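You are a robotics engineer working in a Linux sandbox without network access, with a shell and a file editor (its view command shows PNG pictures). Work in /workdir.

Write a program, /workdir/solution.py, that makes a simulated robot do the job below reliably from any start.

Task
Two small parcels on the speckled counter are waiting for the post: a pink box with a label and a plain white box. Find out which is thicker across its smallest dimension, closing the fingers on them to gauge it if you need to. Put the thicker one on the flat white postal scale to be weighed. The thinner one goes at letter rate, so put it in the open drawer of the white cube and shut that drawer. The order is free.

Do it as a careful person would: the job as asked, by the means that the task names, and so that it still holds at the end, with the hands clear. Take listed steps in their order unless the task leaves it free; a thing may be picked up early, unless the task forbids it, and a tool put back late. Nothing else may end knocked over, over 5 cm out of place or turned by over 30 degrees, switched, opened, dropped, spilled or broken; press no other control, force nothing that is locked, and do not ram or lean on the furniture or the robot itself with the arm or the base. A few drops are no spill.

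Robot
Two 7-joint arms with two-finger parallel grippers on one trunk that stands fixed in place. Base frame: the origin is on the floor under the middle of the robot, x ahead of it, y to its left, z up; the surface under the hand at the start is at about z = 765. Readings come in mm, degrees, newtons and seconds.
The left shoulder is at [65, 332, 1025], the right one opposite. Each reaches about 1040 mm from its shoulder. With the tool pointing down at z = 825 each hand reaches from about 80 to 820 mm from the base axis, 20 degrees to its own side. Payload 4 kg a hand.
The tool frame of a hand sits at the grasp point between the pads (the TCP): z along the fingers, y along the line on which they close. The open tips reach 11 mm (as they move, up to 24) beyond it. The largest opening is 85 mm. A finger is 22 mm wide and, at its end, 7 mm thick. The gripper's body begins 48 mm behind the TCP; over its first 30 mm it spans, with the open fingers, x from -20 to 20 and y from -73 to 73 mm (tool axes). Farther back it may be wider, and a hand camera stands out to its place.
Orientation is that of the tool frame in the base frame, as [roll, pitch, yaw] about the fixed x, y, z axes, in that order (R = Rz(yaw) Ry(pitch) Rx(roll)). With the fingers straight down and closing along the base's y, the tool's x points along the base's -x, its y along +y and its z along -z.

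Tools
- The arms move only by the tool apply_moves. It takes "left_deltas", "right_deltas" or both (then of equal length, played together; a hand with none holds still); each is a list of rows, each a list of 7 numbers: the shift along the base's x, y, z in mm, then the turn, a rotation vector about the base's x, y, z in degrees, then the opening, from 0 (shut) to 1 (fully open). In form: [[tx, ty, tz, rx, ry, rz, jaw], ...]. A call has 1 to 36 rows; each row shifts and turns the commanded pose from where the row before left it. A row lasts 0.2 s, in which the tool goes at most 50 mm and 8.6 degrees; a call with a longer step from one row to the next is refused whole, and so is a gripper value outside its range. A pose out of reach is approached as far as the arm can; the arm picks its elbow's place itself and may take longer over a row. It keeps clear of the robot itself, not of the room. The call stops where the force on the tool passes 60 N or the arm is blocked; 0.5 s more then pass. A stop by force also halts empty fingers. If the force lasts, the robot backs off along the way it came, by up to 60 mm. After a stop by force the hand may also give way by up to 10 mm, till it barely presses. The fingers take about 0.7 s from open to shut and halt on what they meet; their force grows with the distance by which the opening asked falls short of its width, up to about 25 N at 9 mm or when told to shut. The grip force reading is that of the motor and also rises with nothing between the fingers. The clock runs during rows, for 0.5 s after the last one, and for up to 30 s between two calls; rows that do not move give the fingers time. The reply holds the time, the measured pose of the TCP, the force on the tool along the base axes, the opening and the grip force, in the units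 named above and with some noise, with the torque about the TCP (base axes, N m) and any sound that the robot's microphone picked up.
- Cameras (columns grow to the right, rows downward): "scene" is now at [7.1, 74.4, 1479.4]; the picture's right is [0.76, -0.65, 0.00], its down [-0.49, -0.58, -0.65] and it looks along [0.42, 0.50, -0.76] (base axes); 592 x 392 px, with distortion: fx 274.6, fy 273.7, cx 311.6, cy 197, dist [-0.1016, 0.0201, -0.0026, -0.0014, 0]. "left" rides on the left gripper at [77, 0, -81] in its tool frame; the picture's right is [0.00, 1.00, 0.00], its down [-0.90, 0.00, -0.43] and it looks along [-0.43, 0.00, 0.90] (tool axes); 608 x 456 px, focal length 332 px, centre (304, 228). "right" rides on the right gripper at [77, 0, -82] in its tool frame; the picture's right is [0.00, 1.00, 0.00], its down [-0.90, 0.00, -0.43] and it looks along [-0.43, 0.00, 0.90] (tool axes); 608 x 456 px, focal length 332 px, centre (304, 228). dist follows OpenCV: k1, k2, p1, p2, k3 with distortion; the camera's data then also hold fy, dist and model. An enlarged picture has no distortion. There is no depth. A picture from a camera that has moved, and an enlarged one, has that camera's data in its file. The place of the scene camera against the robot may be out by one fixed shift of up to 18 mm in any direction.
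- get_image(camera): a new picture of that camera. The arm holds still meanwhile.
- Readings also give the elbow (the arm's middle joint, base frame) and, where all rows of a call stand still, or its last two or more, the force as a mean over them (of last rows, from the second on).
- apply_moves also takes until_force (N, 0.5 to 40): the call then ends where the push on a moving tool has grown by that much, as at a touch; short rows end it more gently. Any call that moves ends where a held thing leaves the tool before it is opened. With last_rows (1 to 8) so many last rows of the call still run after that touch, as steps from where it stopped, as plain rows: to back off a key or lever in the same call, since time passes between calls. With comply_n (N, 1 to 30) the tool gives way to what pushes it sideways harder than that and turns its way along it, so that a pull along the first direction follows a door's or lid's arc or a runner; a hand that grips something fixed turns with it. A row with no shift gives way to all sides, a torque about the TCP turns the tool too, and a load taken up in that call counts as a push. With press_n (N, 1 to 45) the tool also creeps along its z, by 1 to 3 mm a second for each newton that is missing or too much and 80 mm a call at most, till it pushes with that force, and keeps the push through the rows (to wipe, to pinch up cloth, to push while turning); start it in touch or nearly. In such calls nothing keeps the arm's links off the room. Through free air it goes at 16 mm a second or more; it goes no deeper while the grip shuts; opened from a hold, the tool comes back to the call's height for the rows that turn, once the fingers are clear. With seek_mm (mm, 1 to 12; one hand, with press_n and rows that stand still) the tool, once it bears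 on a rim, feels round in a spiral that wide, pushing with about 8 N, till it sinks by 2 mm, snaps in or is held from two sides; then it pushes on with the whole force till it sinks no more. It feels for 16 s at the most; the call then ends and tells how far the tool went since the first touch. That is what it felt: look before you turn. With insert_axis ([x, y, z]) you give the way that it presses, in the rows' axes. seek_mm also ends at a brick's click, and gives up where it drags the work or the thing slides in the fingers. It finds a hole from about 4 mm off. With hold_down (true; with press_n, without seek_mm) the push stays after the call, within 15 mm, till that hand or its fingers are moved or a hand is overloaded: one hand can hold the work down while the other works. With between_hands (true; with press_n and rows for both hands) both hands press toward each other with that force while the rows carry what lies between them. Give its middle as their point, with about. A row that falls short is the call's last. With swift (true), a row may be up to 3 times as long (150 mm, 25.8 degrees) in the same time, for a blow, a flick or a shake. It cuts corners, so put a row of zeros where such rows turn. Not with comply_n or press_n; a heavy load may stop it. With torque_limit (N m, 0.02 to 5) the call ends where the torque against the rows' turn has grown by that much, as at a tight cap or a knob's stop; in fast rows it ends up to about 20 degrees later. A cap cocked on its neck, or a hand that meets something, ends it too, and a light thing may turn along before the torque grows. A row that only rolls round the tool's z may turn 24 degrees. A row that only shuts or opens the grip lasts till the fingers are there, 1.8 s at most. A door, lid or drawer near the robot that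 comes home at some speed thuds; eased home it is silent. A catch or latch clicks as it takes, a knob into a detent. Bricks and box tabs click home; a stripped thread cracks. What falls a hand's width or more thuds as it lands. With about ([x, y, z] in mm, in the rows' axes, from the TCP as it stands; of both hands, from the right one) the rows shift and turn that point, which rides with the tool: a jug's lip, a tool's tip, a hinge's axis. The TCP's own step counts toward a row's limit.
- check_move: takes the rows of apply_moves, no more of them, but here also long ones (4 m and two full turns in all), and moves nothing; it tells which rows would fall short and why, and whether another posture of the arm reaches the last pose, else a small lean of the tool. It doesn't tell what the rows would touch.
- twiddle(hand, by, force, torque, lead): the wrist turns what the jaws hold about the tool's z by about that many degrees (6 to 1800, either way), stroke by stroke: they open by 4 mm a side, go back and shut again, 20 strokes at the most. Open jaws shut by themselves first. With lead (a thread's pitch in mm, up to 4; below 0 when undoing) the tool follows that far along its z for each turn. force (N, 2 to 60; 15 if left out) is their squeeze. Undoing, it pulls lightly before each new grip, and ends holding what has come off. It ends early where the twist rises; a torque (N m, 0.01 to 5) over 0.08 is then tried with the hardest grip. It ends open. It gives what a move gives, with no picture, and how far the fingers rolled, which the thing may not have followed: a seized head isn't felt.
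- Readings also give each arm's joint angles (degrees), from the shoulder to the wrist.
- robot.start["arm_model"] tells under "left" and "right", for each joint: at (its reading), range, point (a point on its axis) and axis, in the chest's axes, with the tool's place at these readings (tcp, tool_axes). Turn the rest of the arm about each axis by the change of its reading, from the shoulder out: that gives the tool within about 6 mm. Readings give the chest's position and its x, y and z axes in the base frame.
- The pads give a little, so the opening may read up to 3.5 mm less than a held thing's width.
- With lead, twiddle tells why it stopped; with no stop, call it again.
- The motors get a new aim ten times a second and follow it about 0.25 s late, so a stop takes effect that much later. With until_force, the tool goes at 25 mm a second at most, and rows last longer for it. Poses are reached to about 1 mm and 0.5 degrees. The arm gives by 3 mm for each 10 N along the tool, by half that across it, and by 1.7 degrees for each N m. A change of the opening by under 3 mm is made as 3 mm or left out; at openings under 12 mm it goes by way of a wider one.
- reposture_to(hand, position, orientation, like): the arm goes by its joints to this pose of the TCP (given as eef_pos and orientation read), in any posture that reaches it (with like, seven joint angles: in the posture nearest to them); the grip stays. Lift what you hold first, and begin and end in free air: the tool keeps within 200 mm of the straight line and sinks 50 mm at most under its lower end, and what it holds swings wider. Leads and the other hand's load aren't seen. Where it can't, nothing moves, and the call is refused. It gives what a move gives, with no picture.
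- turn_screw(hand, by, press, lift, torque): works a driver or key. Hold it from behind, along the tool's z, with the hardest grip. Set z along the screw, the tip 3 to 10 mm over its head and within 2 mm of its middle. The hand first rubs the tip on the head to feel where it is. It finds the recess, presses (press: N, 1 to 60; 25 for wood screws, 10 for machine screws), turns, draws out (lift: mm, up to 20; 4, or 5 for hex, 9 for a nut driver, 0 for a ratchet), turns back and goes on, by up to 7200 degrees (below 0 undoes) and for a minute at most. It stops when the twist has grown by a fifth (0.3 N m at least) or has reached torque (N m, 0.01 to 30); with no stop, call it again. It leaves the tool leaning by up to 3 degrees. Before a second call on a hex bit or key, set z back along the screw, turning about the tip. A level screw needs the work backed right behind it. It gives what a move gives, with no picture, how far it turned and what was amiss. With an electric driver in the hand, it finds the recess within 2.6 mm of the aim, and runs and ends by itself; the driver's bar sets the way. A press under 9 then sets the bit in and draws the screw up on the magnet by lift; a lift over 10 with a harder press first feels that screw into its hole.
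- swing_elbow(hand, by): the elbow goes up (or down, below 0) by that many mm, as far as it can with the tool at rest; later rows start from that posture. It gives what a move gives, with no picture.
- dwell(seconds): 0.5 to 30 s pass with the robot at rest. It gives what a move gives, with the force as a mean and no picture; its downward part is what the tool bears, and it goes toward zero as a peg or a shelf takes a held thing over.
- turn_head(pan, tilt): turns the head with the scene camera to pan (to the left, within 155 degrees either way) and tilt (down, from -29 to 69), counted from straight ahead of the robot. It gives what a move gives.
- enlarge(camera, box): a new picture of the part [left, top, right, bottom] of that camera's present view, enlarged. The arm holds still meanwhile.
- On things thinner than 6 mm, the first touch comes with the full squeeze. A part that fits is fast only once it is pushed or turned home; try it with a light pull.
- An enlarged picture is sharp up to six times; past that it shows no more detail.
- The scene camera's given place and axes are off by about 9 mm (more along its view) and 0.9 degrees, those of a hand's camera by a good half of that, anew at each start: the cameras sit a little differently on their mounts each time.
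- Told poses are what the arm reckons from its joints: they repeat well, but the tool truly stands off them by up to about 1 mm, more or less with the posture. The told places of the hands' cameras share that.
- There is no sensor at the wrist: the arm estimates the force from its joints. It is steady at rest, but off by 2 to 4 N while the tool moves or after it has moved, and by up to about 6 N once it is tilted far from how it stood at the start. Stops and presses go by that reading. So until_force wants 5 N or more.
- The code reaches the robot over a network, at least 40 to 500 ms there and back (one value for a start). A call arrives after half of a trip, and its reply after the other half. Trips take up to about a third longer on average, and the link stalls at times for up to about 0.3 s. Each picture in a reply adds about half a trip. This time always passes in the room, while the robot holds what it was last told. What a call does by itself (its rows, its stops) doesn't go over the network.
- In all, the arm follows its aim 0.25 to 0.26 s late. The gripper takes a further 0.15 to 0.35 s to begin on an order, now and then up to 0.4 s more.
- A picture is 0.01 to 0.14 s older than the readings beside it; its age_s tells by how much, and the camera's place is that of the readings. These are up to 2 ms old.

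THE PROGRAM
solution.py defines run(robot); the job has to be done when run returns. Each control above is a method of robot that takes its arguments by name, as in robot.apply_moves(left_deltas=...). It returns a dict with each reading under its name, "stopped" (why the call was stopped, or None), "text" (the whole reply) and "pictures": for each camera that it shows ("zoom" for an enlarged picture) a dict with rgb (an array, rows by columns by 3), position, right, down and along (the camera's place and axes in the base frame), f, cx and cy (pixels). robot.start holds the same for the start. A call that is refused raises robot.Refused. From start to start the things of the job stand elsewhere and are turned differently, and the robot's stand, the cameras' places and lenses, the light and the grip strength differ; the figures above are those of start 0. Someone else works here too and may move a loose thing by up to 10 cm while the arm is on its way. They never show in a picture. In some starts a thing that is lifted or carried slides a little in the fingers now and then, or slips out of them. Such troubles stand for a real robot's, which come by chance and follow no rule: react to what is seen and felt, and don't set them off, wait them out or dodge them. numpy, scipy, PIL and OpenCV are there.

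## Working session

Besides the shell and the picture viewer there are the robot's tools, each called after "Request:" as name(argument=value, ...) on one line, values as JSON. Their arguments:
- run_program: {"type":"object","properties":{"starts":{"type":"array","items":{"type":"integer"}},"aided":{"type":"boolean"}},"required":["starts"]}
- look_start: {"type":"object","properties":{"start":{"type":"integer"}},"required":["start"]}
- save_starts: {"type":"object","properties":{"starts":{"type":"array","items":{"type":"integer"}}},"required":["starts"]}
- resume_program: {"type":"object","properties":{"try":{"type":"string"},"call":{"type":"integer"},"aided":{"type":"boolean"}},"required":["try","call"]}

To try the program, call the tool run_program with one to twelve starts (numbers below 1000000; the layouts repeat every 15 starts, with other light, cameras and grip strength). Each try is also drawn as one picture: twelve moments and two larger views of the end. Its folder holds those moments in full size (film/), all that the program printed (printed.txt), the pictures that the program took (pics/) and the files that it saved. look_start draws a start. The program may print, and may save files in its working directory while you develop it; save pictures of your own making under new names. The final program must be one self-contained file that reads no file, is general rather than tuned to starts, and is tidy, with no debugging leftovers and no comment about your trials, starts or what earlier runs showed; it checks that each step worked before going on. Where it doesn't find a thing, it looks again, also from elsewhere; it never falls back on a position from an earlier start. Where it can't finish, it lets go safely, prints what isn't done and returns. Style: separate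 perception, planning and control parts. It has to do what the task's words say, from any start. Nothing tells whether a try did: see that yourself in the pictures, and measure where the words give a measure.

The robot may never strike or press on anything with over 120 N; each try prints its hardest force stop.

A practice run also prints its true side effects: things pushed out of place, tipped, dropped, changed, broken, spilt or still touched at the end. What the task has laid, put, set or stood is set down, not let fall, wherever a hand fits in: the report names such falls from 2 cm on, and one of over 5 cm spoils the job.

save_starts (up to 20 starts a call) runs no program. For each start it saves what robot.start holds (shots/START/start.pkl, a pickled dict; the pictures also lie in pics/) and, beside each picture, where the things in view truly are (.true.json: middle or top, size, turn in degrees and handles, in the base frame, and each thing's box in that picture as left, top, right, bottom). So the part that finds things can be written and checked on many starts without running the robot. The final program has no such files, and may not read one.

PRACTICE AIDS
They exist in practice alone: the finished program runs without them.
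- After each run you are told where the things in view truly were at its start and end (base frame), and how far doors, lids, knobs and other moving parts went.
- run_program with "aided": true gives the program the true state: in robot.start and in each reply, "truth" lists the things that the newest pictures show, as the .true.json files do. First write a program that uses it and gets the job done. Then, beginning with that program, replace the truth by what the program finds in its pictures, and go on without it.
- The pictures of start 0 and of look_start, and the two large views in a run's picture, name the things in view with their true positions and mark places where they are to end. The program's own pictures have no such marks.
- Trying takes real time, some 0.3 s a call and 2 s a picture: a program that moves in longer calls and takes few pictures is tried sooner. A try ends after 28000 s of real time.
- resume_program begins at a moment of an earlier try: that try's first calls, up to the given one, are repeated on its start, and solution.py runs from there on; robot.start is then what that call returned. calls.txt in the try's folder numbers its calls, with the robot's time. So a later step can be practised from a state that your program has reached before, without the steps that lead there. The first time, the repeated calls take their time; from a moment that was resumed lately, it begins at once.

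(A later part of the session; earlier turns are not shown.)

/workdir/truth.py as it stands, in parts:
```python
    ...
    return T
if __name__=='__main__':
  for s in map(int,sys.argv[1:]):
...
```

View /workdir/viz/ov2.png

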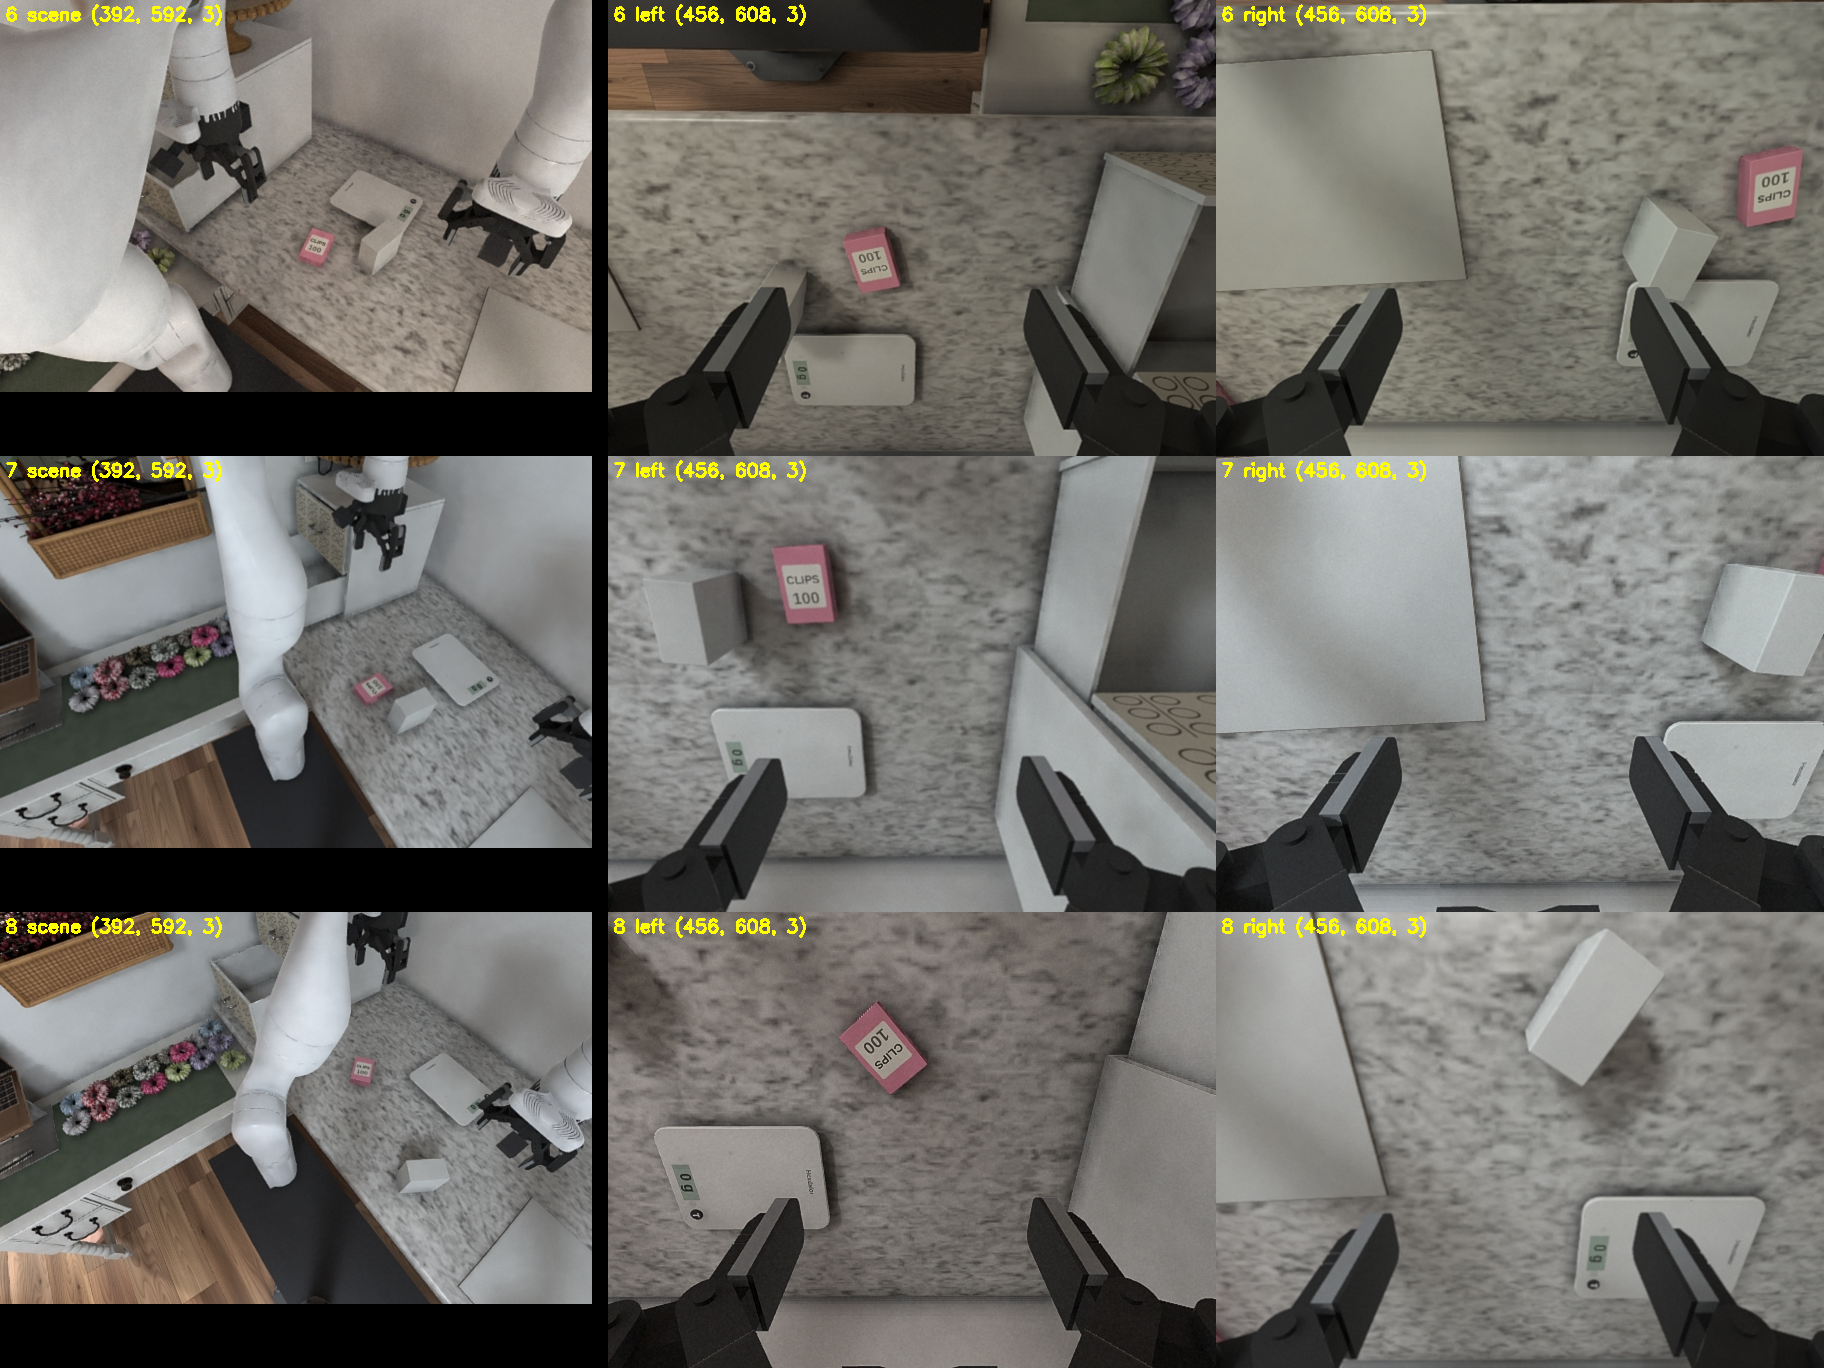

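View /workdir/viz/ov3.png

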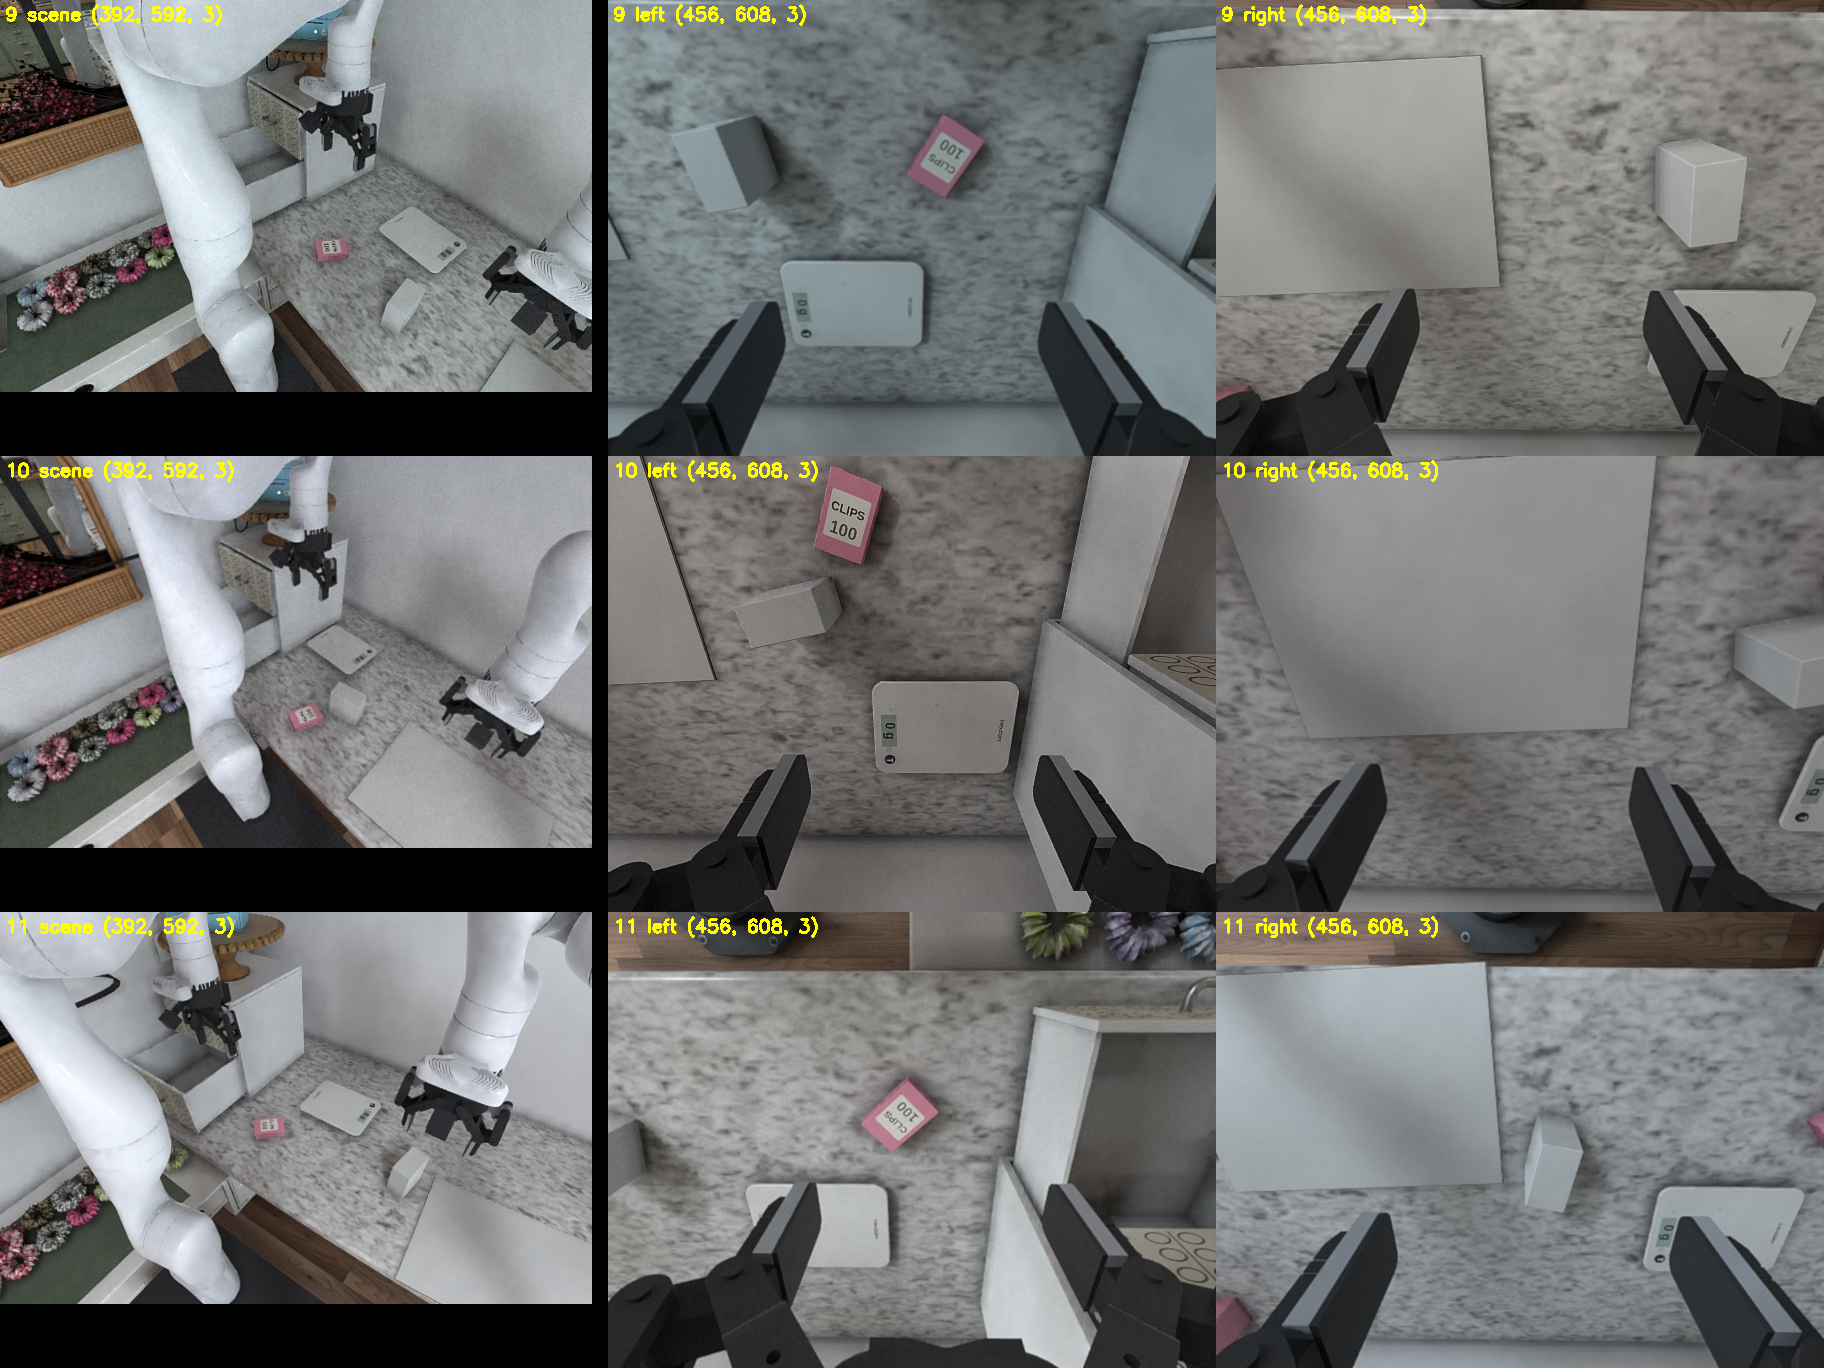

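View /workdir/viz/ov4.png

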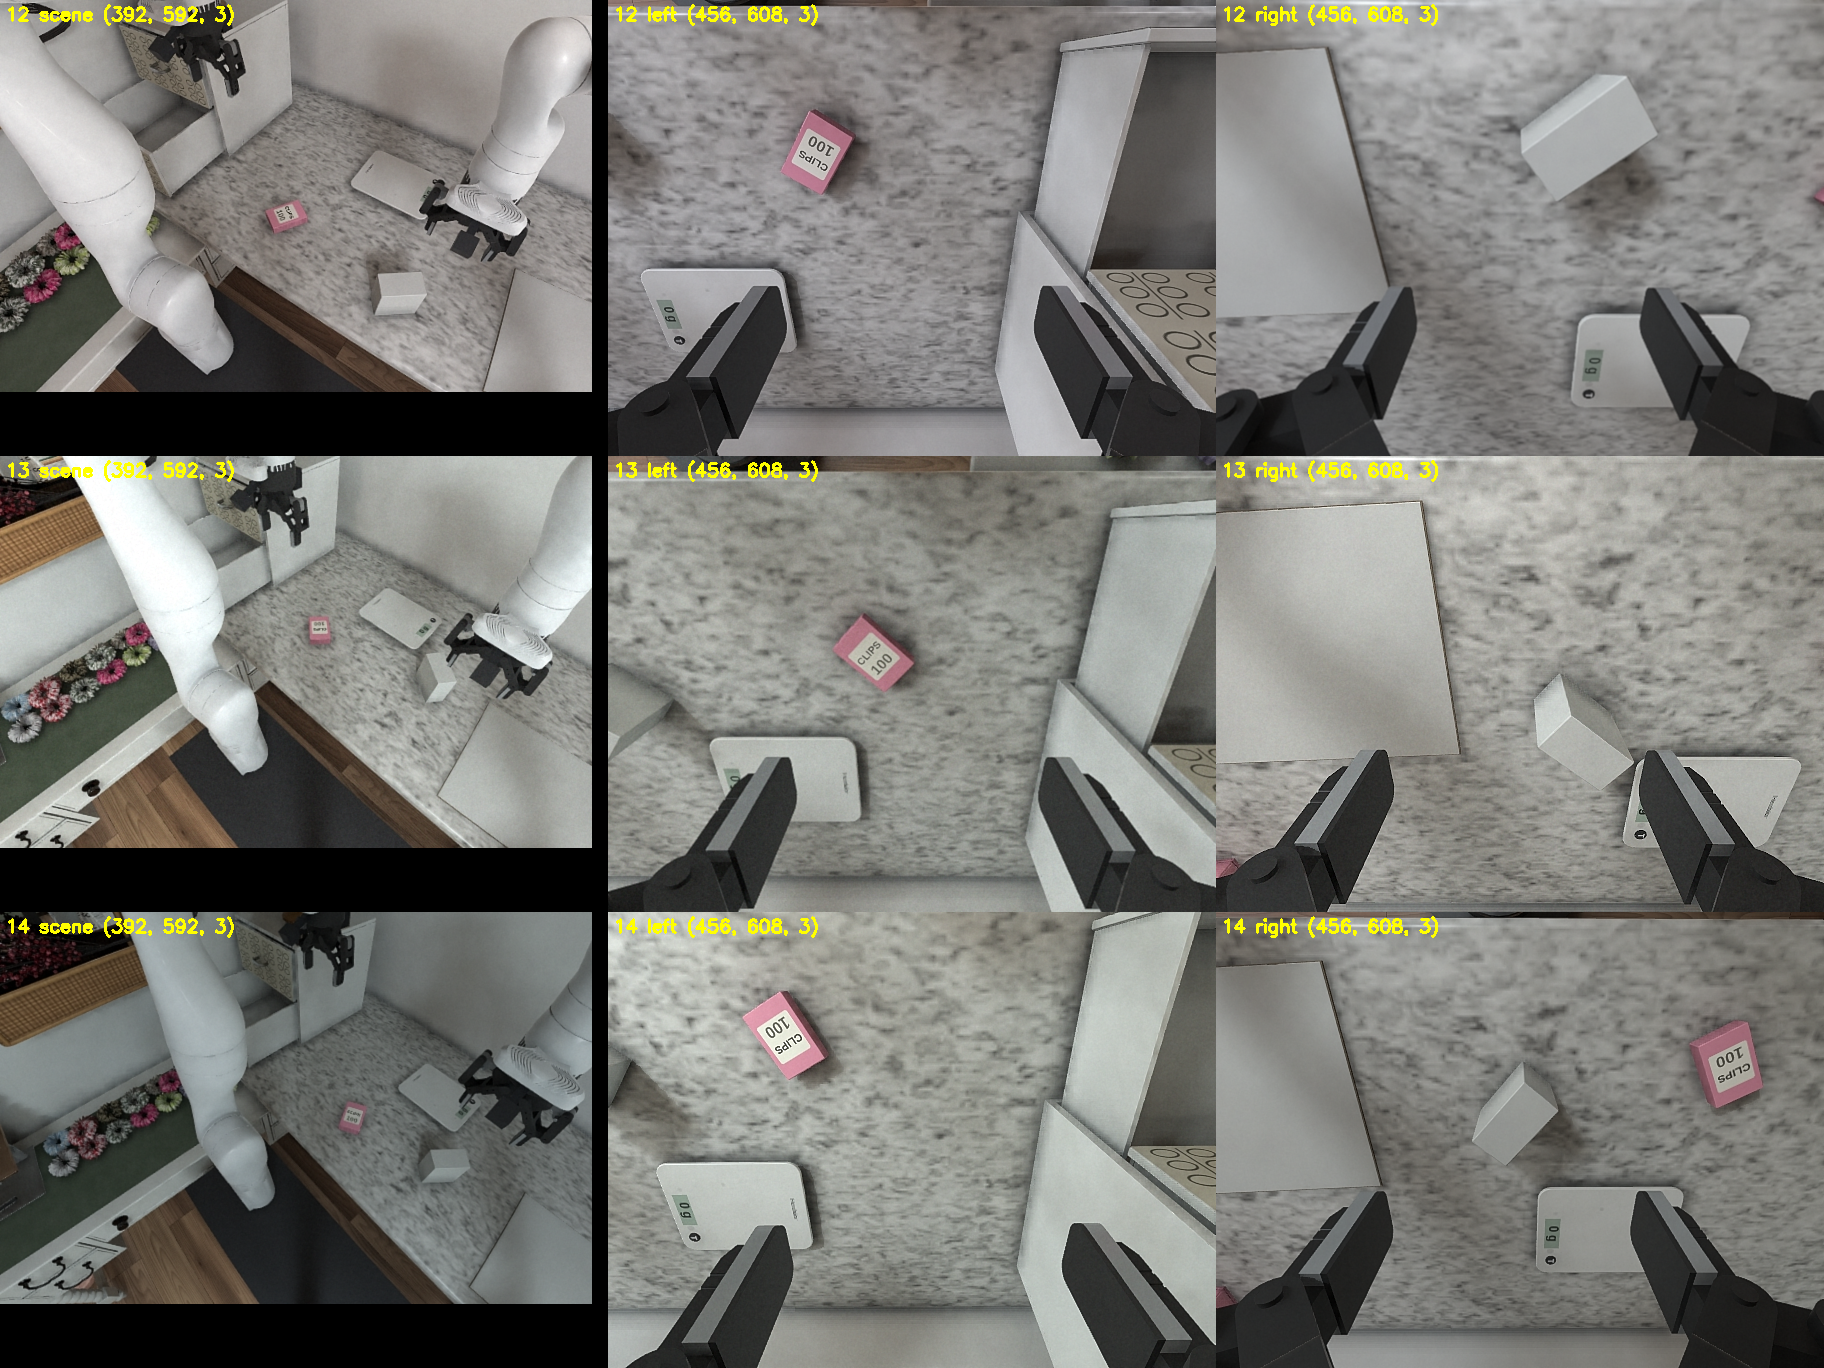

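```bash
cd /workdir; python3 -c "
import pickle
for s in range(15):
    d=pickle.load(open(f'shots/{s}/start.pkl','rb'))
    print(s,d['left_joint angles'],d['left_elbow'],d['left_orientation'],'|',d['right_joint angles'], (d['pictures']['left']['position']-d['left_eef_pos']).round(1), d['pictures']['left']['along'])
"; cat shots/7/pics/000_scene.true.json
```

```text
0 [69.5, 17.9, 110.7, 88.9, -16.8, 97.2, -140.1] [120.2, 208.9, 1423.0] [179.9, 0.0, 180.0] | [47.7, 21.7, 0.3, 72.4, -0.1, 86.0, 132.6] [-77.4  -1.9  80.9] [ 4.308e-01  5.000e-04 -9.025e-01]
1 [8.1, 8.6, 39.0, 83.7, -5.4, 89.5, -149.3] [127.0, 327.0, 1440.0] [180.0, 0.0, -180.0] | [46.8, 37.1, 2.0, 47.7, -1.2, 95.3, 134.6] [-78.7  -1.   81. ] [ 0.4303 -0.002  -0.9026]
2 [-4.1, 9.3, 25.3, 87.6, -4.0, 83.9, -150.4] [130.0, 340.9, 1439.9] [-180.0, 0.1, 180.0] | [41.3, 27.1, -18.3, 56.8, 8.3, 97.1, 123.3] [-77.   -1.3  80.9] [ 4.313e-01  1.000e-04 -9.022e-01]
3 [-15.7, 23.0, 30.2, 74.1, -11.4, 85.8, -135.4] [219.8, 381.1, 1411.1] [-180.0, 0.0, -180.0] | [46.7, 20.9, -0.4, 71.3, 0.1, 87.7, 132.9] [-74.9  -0.1  81.1] [ 0.4299  0.0015 -0.9029]
4 [-14.3, 2.2, 18.1, 102.1, -0.8, 75.9, -147.4] [75.9, 340.2, 1445.0] [-179.9, 0.0, 180.0] | [53.3, 26.2, 4.6, 76.7, -2.1, 77.1, 131.3] [-76.4   1.7  81.3] [ 0.4294 -0.0023 -0.9032]
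5 [-94.4, -26.7, -50.6, 116.2, -20.5, 82.0, -130.0] [67.0, 137.0, 1399.1] [-180.0, 0.0, 180.0] | [46.8, 19.9, 1.1, 68.8, -0.3, 91.3, 134.3] [-78.2   1.8  81.4] [ 0.4302 -0.0012 -0.9027]
6 [-74.5, -20.8, -36.5, 106.6, -12.2, 90.4, -140.2] [13.0, 183.9, 1416.9] [-180.0, 0.0, -180.0] | [47.1, 21.3, -0.3, 71.2, 0.2, 87.5, 132.6] [-76.8  -1.6  81.3] [ 0.4291  0.0012 -0.9033]
7 [-4.6, 5.5, 28.6, 87.5, -2.7, 87.7, -146.8] [103.0, 340.0, 1442.9] [-180.0, 0.0, 180.0] | [47.6, 22.1, 0.1, 76.4, 0.0, 81.5, 132.5] [-75.8   1.8  81.1] [ 0.4314 -0.0018 -0.9021]
8 [32.5, 23.5, 79.8, 85.8, -23.1, 89.8, -133.5] [212.0, 246.1, 1408.0] [180.0, 0.0, 180.0] | [50.0, 25.7, 0.2, 77.6, -0.2, 76.8, 130.2] [-77.5   1.6  81.1] [ 4.310e-01 -6.000e-04 -9.023e-01]
9 [-5.8, 4.3, 17.4, 85.1, -1.3, 90.8, -156.9] [93.0, 338.8, 1444.0] [-180.0, 0.0, -180.0] | [51.0, 25.1, 0.9, 67.4, -0.4, 87.5, 129.8] [-75.2  -1.   81.5] [ 0.4302 -0.     -0.9027]
10 [5.4, 8.5, 35.6, 81.9, -5.0, 91.2, -150.2] [126.0, 329.9, 1440.0] [-180.0, 0.0, 180.0] | [50.6, 24.3, 1.7, 73.4, -0.7, 82.3, 131.1] [-76.9  -1.3  81.2] [ 0.4308 -0.0023 -0.9024]
11 [-13.2, 8.3, 25.0, 85.3, -3.5, 87.2, -141.8] [119.9, 350.1, 1440.9] [-180.0, 0.1, 180.0] | [51.6, 26.8, 0.0, 55.4, 0.0, 97.7, 128.4] [-75.9   0.3  80.9] [ 0.4311  0.0016 -0.9023]
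12 [-9.5, 5.6, 22.8, 85.3, -2.2, 89.5, -147.7] [101.9, 342.9, 1443.0] [-180.0, 0.0, -180.0] | [45.8, 22.9, -2.3, 81.9, 1.1, 75.2, 131.9] [-78.   -0.5  81.2] [ 0.4312 -0.0015 -0.9023]
13 [-6.7, 5.6, 26.5, 88.7, -2.5, 86.3, -146.8] [102.9, 341.1, 1442.9] [180.0, 0.0, -180.0] | [49.7, 24.4, 0.2, 73.4, -0.1, 82.1, 130.5] [-78.2   0.8  81.4] [ 4.305e-01 -8.000e-04 -9.026e-01]
14 [-0.7, 8.6, 27.6, 79.0, -4.0, 93.3, -152.2] [126.1, 337.2, 1440.2] [180.0, 0.0, -180.0] | [51.0, 24.9, 1.3, 62.4, -0.5, 92.7, 130.2] [-75.3  -0.3  81.4] [ 4.301e-01 -5.000e-04 -9.029e-01]
{"time_s": 0.0, "things": [{"name": "tag pack", "centre": [378.0, 268.0, 815.0], "size": [50.0, 90.0, 100.0], "yaw": -95.0, "tilt": 0, "foot_top_z": [765.0, 865.0], "box": [386, 231, 438, 278]}, {"name": "postal scale pan", "top": [610.0, 344.0, 783.0], "size": [146.0, 140.0], "yaw": 0.0}, {"name": "clip box", "centre": [351.0, 383.0, 777.0], "size": [60.0, 90.0, 25.0], "yaw": 92.0, "tilt": 0, "foot_top_z": [765.0, 790.0], "box": [353, 217, 393, 250]}, {"name": "white cube lower drawer compartment", "top": [381.0, 822.0, 786.0], "size": [272.0, 292.0], "yaw": -90.0}, {"name": "white cube lower drawer", "centre": [363.0, 822.0, 835.0], "handles": [[197.0, 822.0, 857.0]], "moves": "slides", "axis": [-1.0, 0.0, 0.0], "now": 200.0, "shut_open": [0.0, 225.0], "box": [289, 78, 347, 171]}, {"name": "beaded wooden stand", "centre": [580.0, 810.0, 1179.0], "size": [330.0, 330.0, 136.0], "yaw": 0.0, "tilt": 0, "foot_top_z": [1111.0, 1247.0], "box": [309, -26, 444, 20]}, {"name": "white backdrop board", "centre": [390.0, -239.0, 767.0], "size": [300.0, 420.0, 5.0], "yaw": 3.0, "tilt": 0, "foot_top_z": [765.0, 770.0], "box": [444, 324, 604, 412]}, {"name": "white cube upper drawer", "centre": [563.0, 822.0, 995.0], "handles": [[397.0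, 822.0, 1017.0]], "moves": "slides", "axis": [-1.0, 0.0, 0.0], "now": 0.0, "shut_open": [0.0, 225.0], "box": [295, 29, 353, 119]}, {"name": "label printer", "centre": [565.0, 835.0, 1276.0], "size": [200.0, 110.0, 58.0], "yaw": -55.0, "tilt": 0, "foot_top_z": [1247.0, 1305.0], "box": [334, -25, 369, -14]}, {"name": "white cube", "centre": [595.0, 822.0, 938.0], "size": [324.0, 320.0, 346.0], "yaw": -90.0, "tilt": 0, "foot_top_z": [765.0, 1111.0], "box": [297, 10, 448, 163]}]}
```

```bash
cd /workdir; cat > solution.py <<'E'
import numpy as np, pickle, time
from scipy.spatial.transform import Rotation as Rot

def run(robot):
    log=[]
    def keep(tag,r):
        log.append((tag,r)); print(tag, list(r.get('pictures',{}).keys()), '\n', r['text'][:1500]); print({k:v for k,v in r.items() if k not in('text','pictures','truth') and k not in robot.start})
        return r
    print(dir(robot))
    r=keep('move',robot.apply_moves(left_deltas=[[0,-10,10,0,0,0,1]]*5,right_deltas=[[0,-40,10,0,0,0,1]]*5))
    keep('check',robot.check_move(left_deltas=[[0,0,0,0,0,90,1],[0,0,0,0,0,-180,1],[0,0,0,0,0,-90,1]]))
    for pan,tilt in [(90,20),(90,55),(60,10),(0,45),(-45,45),(135,30)]:
        keep('head',robot.turn_head(pan=pan,tilt=tilt))
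    keep('img',robot.get_image(camera='left'))
    keep('zoom',robot.enlarge(camera='left',box=[200,100,400,250]))
    pickle.dump(log,open('log.pkl','wb'))
E
```

```text
(no output)
```

Request:
run_program(starts=[0], aided=true)

```text
start 0: the program ran to its end; ended at 13 s after 10 calls; force stops 0; side effects: none; picture: runs/002_start0/film.png
truly, at the start (base frame, mm): tag pack middle [632.0, 198.0, 815.0], turned 122.0 degrees; postal scale pan top [710.0, 429.0, 783.0], turned 0.0 degrees; clip box middle [458.0, 324.0, 777.0], turned 116.0 degrees; white cube lower drawer compartment top [481.0, 822.0, 786.0], turned -90.0 degrees; white cube lower drawer middle [463.0, 822.0, 835.0], slid to 200.0 (shut 0.0, open 225.0); white backdrop board middle [490.0, -154.0, 767.0], turned 3.0 degrees
truly, at the end (base frame, mm): tag pack middle [632.0, 198.0, 815.0], turned 122.0 degrees; postal scale pan top [710.0, 429.0, 783.0], turned 0.0 degrees; clip box middle [458.0, 324.0, 777.0], turned 116.0 degrees; white cube lower drawer compartment top [481.0, 822.0, 786.0], turned -90.0 degrees; white cube lower drawer middle [463.0, 822.0, 835.0], slid to 200.0 (shut 0.0, open 225.0); white backdrop board middle [490.0, -154.0, 767.0], turned 3.0 degrees
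truly, parts that move: white cube lower drawer slides from 0 (shut) to 225 (open) mm: 200 at the start, 200 to 200 on the way, 200 at the end
chest axes: [[1.0, 0.0, 0.0], [0.0, 1.0, 0.0], [0.0, 0.0, 1.0]]
head pan, tilt: [60.0, 10.0]
{}
head [] 
 time_s: 8.1
left_eef_pos: [364.1, 354.5, 1202.1]
left_orientation: [179.9, 0.0, 180.0]
left_contact_force: [1.1, -1.2, 1.4]
left_torque: [0.17, 0.04, -0.03]
left_gripper_width: 85.1
left_gripper_force: 0.1
left_joint angles: [74.4, 20.4, 114.3, 79.8, -19.5, 107.8, -144.9]
left_elbow: [115.2, 186.9, 1417.1]
right_eef_pos: [375.5, -183.3, 1134.3]
right_orientation: [-180.0, 0.0, -180.0]
right_contact_force: [0.8, -0.2, 0.3]
right_torque: [0.07, 0.24, -0.01]
right_gripper_width: 85.1
right_gripper_force: 0.1
right_joint angles: [29.3, 4.5, 5.1, 85.6, -0.4, 89.9, 155.8]
right_elbow: [91.9, -318.1, 1444.0]
chest position: [0.0, -0.0, 1024.8]
chest axes: [[1.0, 0.0, 0.0], [0.0, 1.0, 0.0], [0.0, 0.0, 1.0]]
head pan, tilt: [0.1, 44.9]
{}
head [] 
 time_s: 9.7
left_eef_pos: [364.1, 354.5, 1202.1]
left_orientation: [179.9, 0.0, 180.0]
left_contact_force: [1.2, -1.1, 1.6]
left_torque: [0.17, 0.06, -0.03]
left_gripper_width: 85.1
left_gripper_force: 0.1
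left_joint angles: [74.4, 20.4, 114.3, 79.8, -19.5, 107.8, -144.9]
left_elbow: [115.2, 186.9, 1417.1]
right_eef_pos: [375.5, -183.3, 1134.3]
right_orientation: [-180.0, 0.0, -180.0]
right_contact_force: [0.6, -0.1, 0.4]
right_torque: [0.05, 0.22, -0.01]
right_gripper_width: 85.1
right_gripper_force: 0.0
right_joint angles: [29.3, 4.5, 5.1, 85.6, -0.4, 89.9, 155.8]
right_elbow: [91.9, -318.1, 1444.0]
chest position: [0.0, -0.0, 1024.8]
chest axes: [[1.0, 0.0, 0.0], [0.0, 1.0, 0.0], [0.0, 0.0, 1.0]]
head pan, tilt: [-45.0, 44.9]
{}
head [] 
 time_s: 12.9
left_eef_pos: [364.1, 354.5, 1202.1]
left_orientation: [179.9, 0.0, 180.0]
left_contact_force: [1.3, -1.1, 1.6]
left_torque: [0.15, 0.08, -0.03]
left_gripper_width: 85.1
left_gripper_force: 0.0
left_joint angles: [74.4, 20.4, 114.3, 79.8, -19.5, 107.8, -144.9]
left_elbow: [115.2, 186.9, 1417.1]
right_eef_pos: [375.5, -183.3, 1134.3]
right_orientation: [-180.0, 0.0, -180.0]
right_contact_force: [0.7, -0.2, 0.4]
right_torque: [0.07, 0.23, 0.0]
right_gripper_width: 85.1
right_gripper_force: 0.1
right_joint angles: [29.3, 4.5, 5.1, 85.6, -0.4, 89.9, 155.8]
right_elbow: [91.9, -318.1, 1444.0]
chest position: [0.0, -0.0, 1024.8]
chest axes: [[1.0, 0.0, 0.0], [0.0, 1.0, 0.0], [0.0, 0.0, 1.0]]
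head pan, tilt: [135.0, 30.0]
{}
img ['left'] 
 taken
{'taken': ''}
zoom ['zoom'] 
 3.04 times; it has an f, cx and cy of its own
{'3.04 times; it has an f, cx and cy of its own': ''}
```

```bash
cd /workdir; ls -R runs | head -40; cat runs/002_start0/calls.txt; head -c 3500 runs/002_start0/printed.txt
```

```text
runs:
002_start0

runs/002_start0:
calls.txt
film
film.png
log.pkl
pics
printed.txt
solution.py

runs/002_start0/film:
00_0s.png
01_0s.png
02_6s.png
03_6s.png
04_6s.png
05_6s.png
06_13s.png
07_13s.png
08_13s.png
09_13s.png
10_13s.png
11_13s.png

runs/002_start0/pics:
000_left.json
000_left.png
000_right.json
000_right.png
000_scene.json
000_scene.png
011_left.json
011_left.png
012_zoom.json
012_zoom.png
1 1.8 s apply_moves
2 1.8 s check_move
3 3.3 s turn_head
4 4.8 s turn_head
5 6.4 s turn_head
6 8.1 s turn_head
7 9.7 s turn_head
8 12.9 s turn_head
9 12.9 s get_image
10 13.0 s enlarge
['Refused', '__class__', '__delattr__', '__dict__', '__dir__', '__doc__', '__eq__', '__firstlineno__', '__format__', '__ge__', '__getattr__', '__getattribute__', '__getstate__', '__gt__', '__hash__', '__init__', '__init_subclass__', '__le__', '__lt__', '__module__', '__ne__', '__new__', '__reduce__', '__reduce_ex__', '__repr__', '__setattr__', '__sizeof__', '__static_attributes__', '__str__', '__subclasshook__', '__weakref__', '_answer', '_n', 'start']
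move [] 
 time_s: 1.8
left_eef_pos: [364.3, 354.1, 1202.2]
left_orientation: [179.9, 0.1, 180.0]
left_contact_force: [1.2, -1.0, 1.6]
left_torque: [0.15, 0.06, -0.03]
left_gripper_width: 85.1
left_gripper_force: 0.0
left_joint angles: [74.5, 20.5, 114.3, 79.8, -19.5, 107.8, -144.9]
left_elbow: [115.2, 186.9, 1417.1]
right_eef_pos: [375.0, -183.6, 1134.3]
right_orientation: [179.9, 0.0, -180.0]
right_contact_force: [0.6, -0.3, 0.9]
right_torque: [0.06, 0.25, -0.03]
right_gripper_width: 85.1
right_gripper_force: 0.2
right_joint angles: [29.2, 4.3, 5.1, 85.8, -0.5, 89.8, 155.9]
right_elbow: [91.2, -319.0, 1444.1]
left joints allow a turn about the tool's z of: [340.0, -50.0]
right joints allow a turn about the tool's z of: [330.0, -20.0]
chest position: [0.0, -0.0, 1024.8]
chest axes: [[1.0, -0.0001, 0.0], [0.0001, 1.0, 0.0], [0.0, 0.0, 1.0]]
head pan, tilt: [49.7, 49.4]
{"left joints allow a turn about the tool's z of": [340.0, -50.0], "right joints allow a turn about the tool's z of": [330.0, -20.0]}
check [] 
 left hand would fall short: row 1, 2 (row 1: joint 6, 7 at its end (1 is at the shoulder); short by 1.0 mm and 40.0 degrees; another posture of the arm reaches the last pose)
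{'left hand would fall short': 'row 1, 2 (row 1: joint 6, 7 at its end (1 is at the shoulder); short by 1.0 mm and 40.0 degrees; another posture of the arm reaches the last pose)'}
head [] 
 time_s: 3.3
left_eef_pos: [364.1, 354.5, 1202.1]
left_orientation: [179.9, 0.0, 180.0]
left_contact_force: [1.1, -1.0, 1.6]
left_torque: [0.14, 0.04, -0.03]
left_gripper_width: 85.1
left_gripper_force: 0.0
left_joint angles: [74.4, 20.4, 114.3, 79.8, -19.5, 107.8, -144.9]
left_elbow: [115.2, 186.9, 1417.1]
right_eef_pos: [375.5, -183.3, 1134.3]
right_orientation: [-180.0, 0.0, -180.0]
right_contact_force: [0.7, -0.1, 0.3]
right_torque: [0.05, 0.23, 0.0]
right_gripper_width: 85.1
right_gripper_force: 0.0
right_joint angles: [29.3, 4.5, 5.1, 85.6, -0.4, 89.9, 155.8]
right_elbow: [91.9, -318.1, 1444.0]
chest position: [0.0, -0.0, 1024.8]
chest axes: [[1.0, 0.0, 0.0], [0.0, 1.0, 0.0], [0.0, 0.0, 1.0]]
head pan, tilt: [90.1, 20.0]
{}
head [] 
 time_s: 4.8
left_eef_pos: [364.1, 354.5, 1202.1]
left_orientation: [179.9, 0.0, 180.0]
left_contact_force: [1.2, -1.2, 1.4]
left_torque: [0.17, 0.05, -0.03]
left_gripper_width: 85.1
left_gripper_force: 0.0
left_joint angles: [74.4, 20.5, 114.3, 79.8, -19.5, 107.8, -144.9]
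left_elbow: [115.2, 186.9, 1417.1]
right_eef_pos: [375.5, -183.3, 1134.3]
right_orientation: [-180.0, 0.0, -180.0]
right_contact_force: [0.8, -0.4, 0.3]
right_torque: [0.09, 0.25, 0.0]
right_gripper_width: 85.1
right_gripper_force: 0.1
right_joint angles: [29.3, 4.5, 5.1, 85.6, -0.4, 89.9, 155.8]
right_elbow: [91.9, -318.1, 1444.0]
chest position: [0.0, -0.0, 1024.8]
chest axes: [[1.0, 0.0, 0.0], [0.0, 1.0, 0.0], [0.0, 0.0, 1.0]]
head pan, tilt: [90.1, 54.9]
{}
head [] 
 time_s: 6.4
left_eef_pos: [364.1, 354.5, 1202.1]
left_orientation: [179.9, 0.0, 180.0]
left_contact_force: [1.3, -1.1, 1.6]
left_torque: [0.15, 0.08, -0.
```

View /workdir/runs/002_start0/film.png

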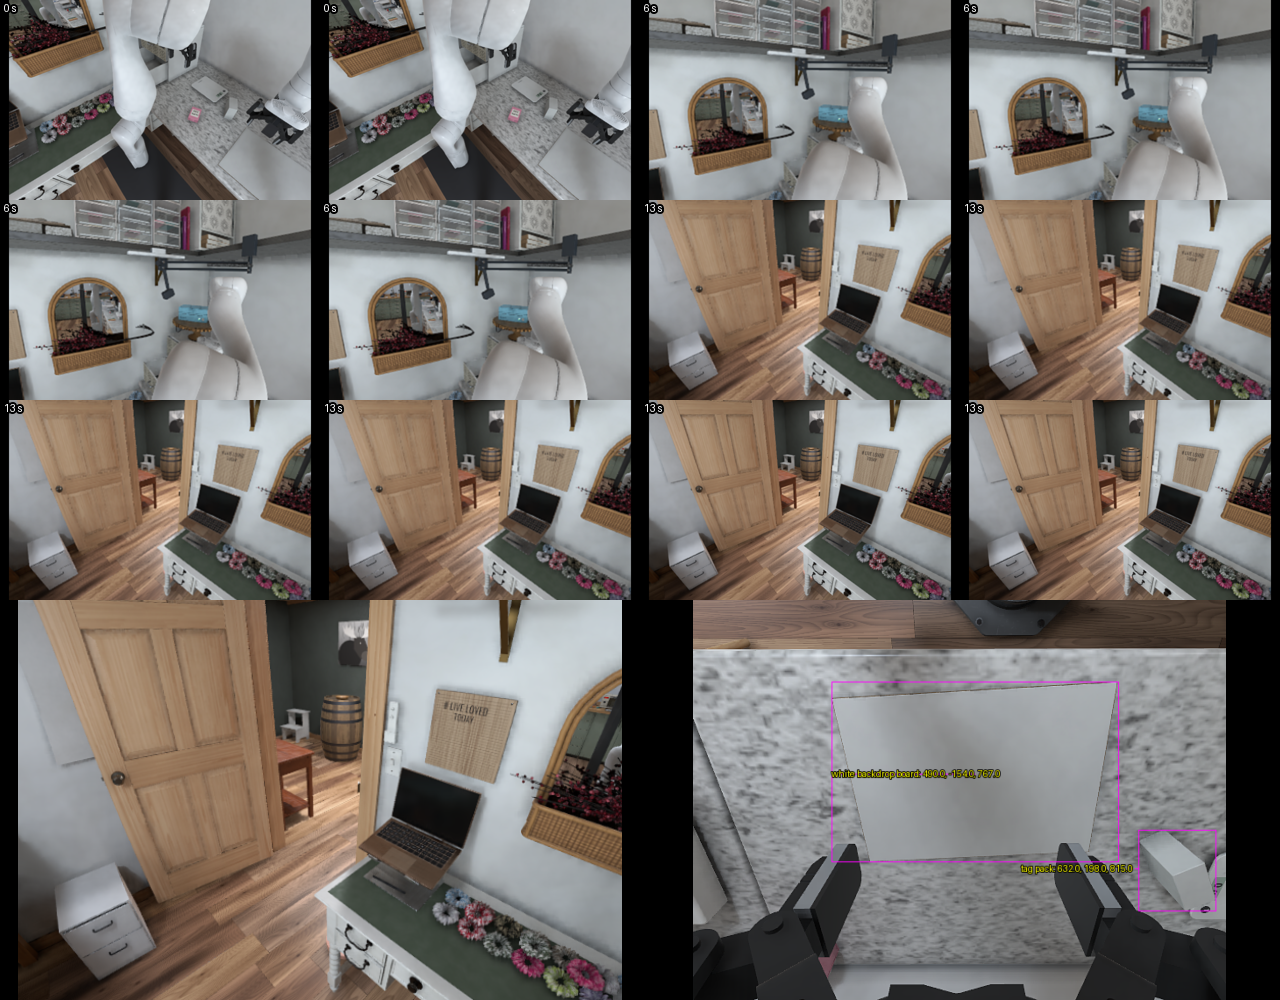

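```bash
cd /workdir; cat > explib.py <<'E'
import numpy as np, pickle, time
from scipy.spatial.transform import Rotation as Rot
def pose(r,h): return np.array(r[h+'_eef_pos'],float), Rot.from_euler('xyz',r[h+'_orientation'],degrees=True)
DOWN=Rot.from_euler('xyz',[180,0,180],degrees=True)
def tool(yaw=0,pitch=0,roll=0):
    return Rot.from_euler('z',yaw,degrees=True)*Rot.from_euler('y',-pitch,degrees=True)*Rot.from_euler('x',roll,degrees=True)*DOWN
class X:
    def __init__(s,robot):
        s.robot=robot; s.r=robot.start; s.log=[]; s.jaw={'left':1,'right':1}
    def go(s,h,p=None,R=None,jaw=None,step=40,**kw):
        p0,R0=pose(s.r,h)
        p=p0 if p is None else np.array(p,float); R=R0 if R is None else R
        if jaw is not None: s.jaw[h]=jaw
        rv=(R*R0.inv()).as_rotvec(degrees=True); d=p-p0
        n=int(max(1,np.ceil(np.linalg.norm(d)/step),np.ceil(np.linalg.norm(rv)/8)))
        rows=[list(d/n)+list(rv/n)+[s.jaw[h]]]*n
        while rows:
            s.r=s.robot.apply_moves(**{h+'_deltas':rows[:36]},**kw); rows=rows[36:]
            if s.r['stopped']: break
        s.show(h); return s.r
    def show(s,h):
        r=s.r
        print(h,r['time_s'],r[h+'_eef_pos'],r[h+'_orientation'],r[h+'_joint angles'],'elb',r[h+'_elbow'],'F',r[h+'_contact_force'],'w',r[h+'_gripper_width'],r[h+'_gripper_force'],r['stopped'],{k:v for k,v in r.items() if k not in s.robot.start and 'joints allow' not in k and k!='truth'})
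    def pic(s,cam,tag=''):
        r=s.robot.get_image(camera=cam); p=r['pictures'][cam]
        s.log.append(dict(tag=tag,cam=cam,pic=p,state={k:v for k,v in s.r.items() if k!='pictures'},truth=r.get('truth')))
        return p
    def save(s): pickle.dump(s.log,open('log.pkl','wb'))
E
cat explib.py > solution.py; cat >> solution.py <<'E'
def run(robot):
    x=X(robot)
    x.go('right',[375,-250,1100])
    x.go('left',[400,250,1050])
    x.r=robot.reposture_to(hand='left',position=[400,250,1050],orientation=[180,0,180],like=[30,10,0,90,0,80,150]); x.show('left')
    for pan,tilt in [(70,15),(70,45),(100,20)]:
        robot.turn_head(pan=pan,tilt=tilt); x.pic('scene')
    x.go('left',[420,150,1050])
    # look at the left hand from the right one
    x.go('right',[350,-180,1080],tool(90,65))
    x.pic('right')
    robot.turn_head(pan=20,tilt=40); x.pic('scene')
    x.go('left',None,tool(90)); x.pic('right'); x.pic('scene')
    x.go('left',None,tool(0),jaw=.65); x.pic('right')
    x.go('left',None,None,jaw=0); x.pic('right'); x.pic('left')
    x.go('left',[400,450,1100],tool(0),jaw=1)
    x.go('left',[330,600,1100],tool(0)); x.pic('left')
    x.go('left',[330,800,1100],tool(0)); x.pic('left')
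    x.go('left',[250,800,1100],tool(0,25)); x.pic('left')
    robot.turn_head(pan=70,tilt=35); x.pic('scene')
    x.save()
E
cat > sheet.py <<'E'
import sys,pickle,numpy as np,cv2
def sheet(ims,out,cols=3,W=608,H=456):
    t=[]
    for i,im in enumerate(ims):
        o=np.zeros((H,W,3),np.uint8); 
        if im.ndim==2: im=cv2.cvtColor(im,cv2.COLOR_GRAY2BGR)
        sc=min(W/im.shape[1],H/im.shape[0],1)
        if sc<1: im=cv2.resize(im,None,fx=sc,fy=sc,interpolation=cv2.INTER_AREA)
        o[:im.shape[0],:im.shape[1]]=im[:H,:W]; cv2.putText(o,str(i),(5,20),0,0.6,(0,255,255),2); t.append(o)
    while len(t)%cols: t.append(np.zeros((H,W,3),np.uint8))
    cv2.imwrite(out,np.vstack([np.hstack(t[i:i+cols]) for i in range(0,len(t),cols)]))
if __name__=='__main__':
    L=pickle.load(open(sys.argv[1]+'/log.pkl','rb'))
    idx=[int(a) for a in sys.argv[2:]] or range(len(L))
    sheet([L[i]['pic']['rgb'][:,:,::-1] for i in idx],'viz/sheet.png')
E
```

```text
(no output)
```

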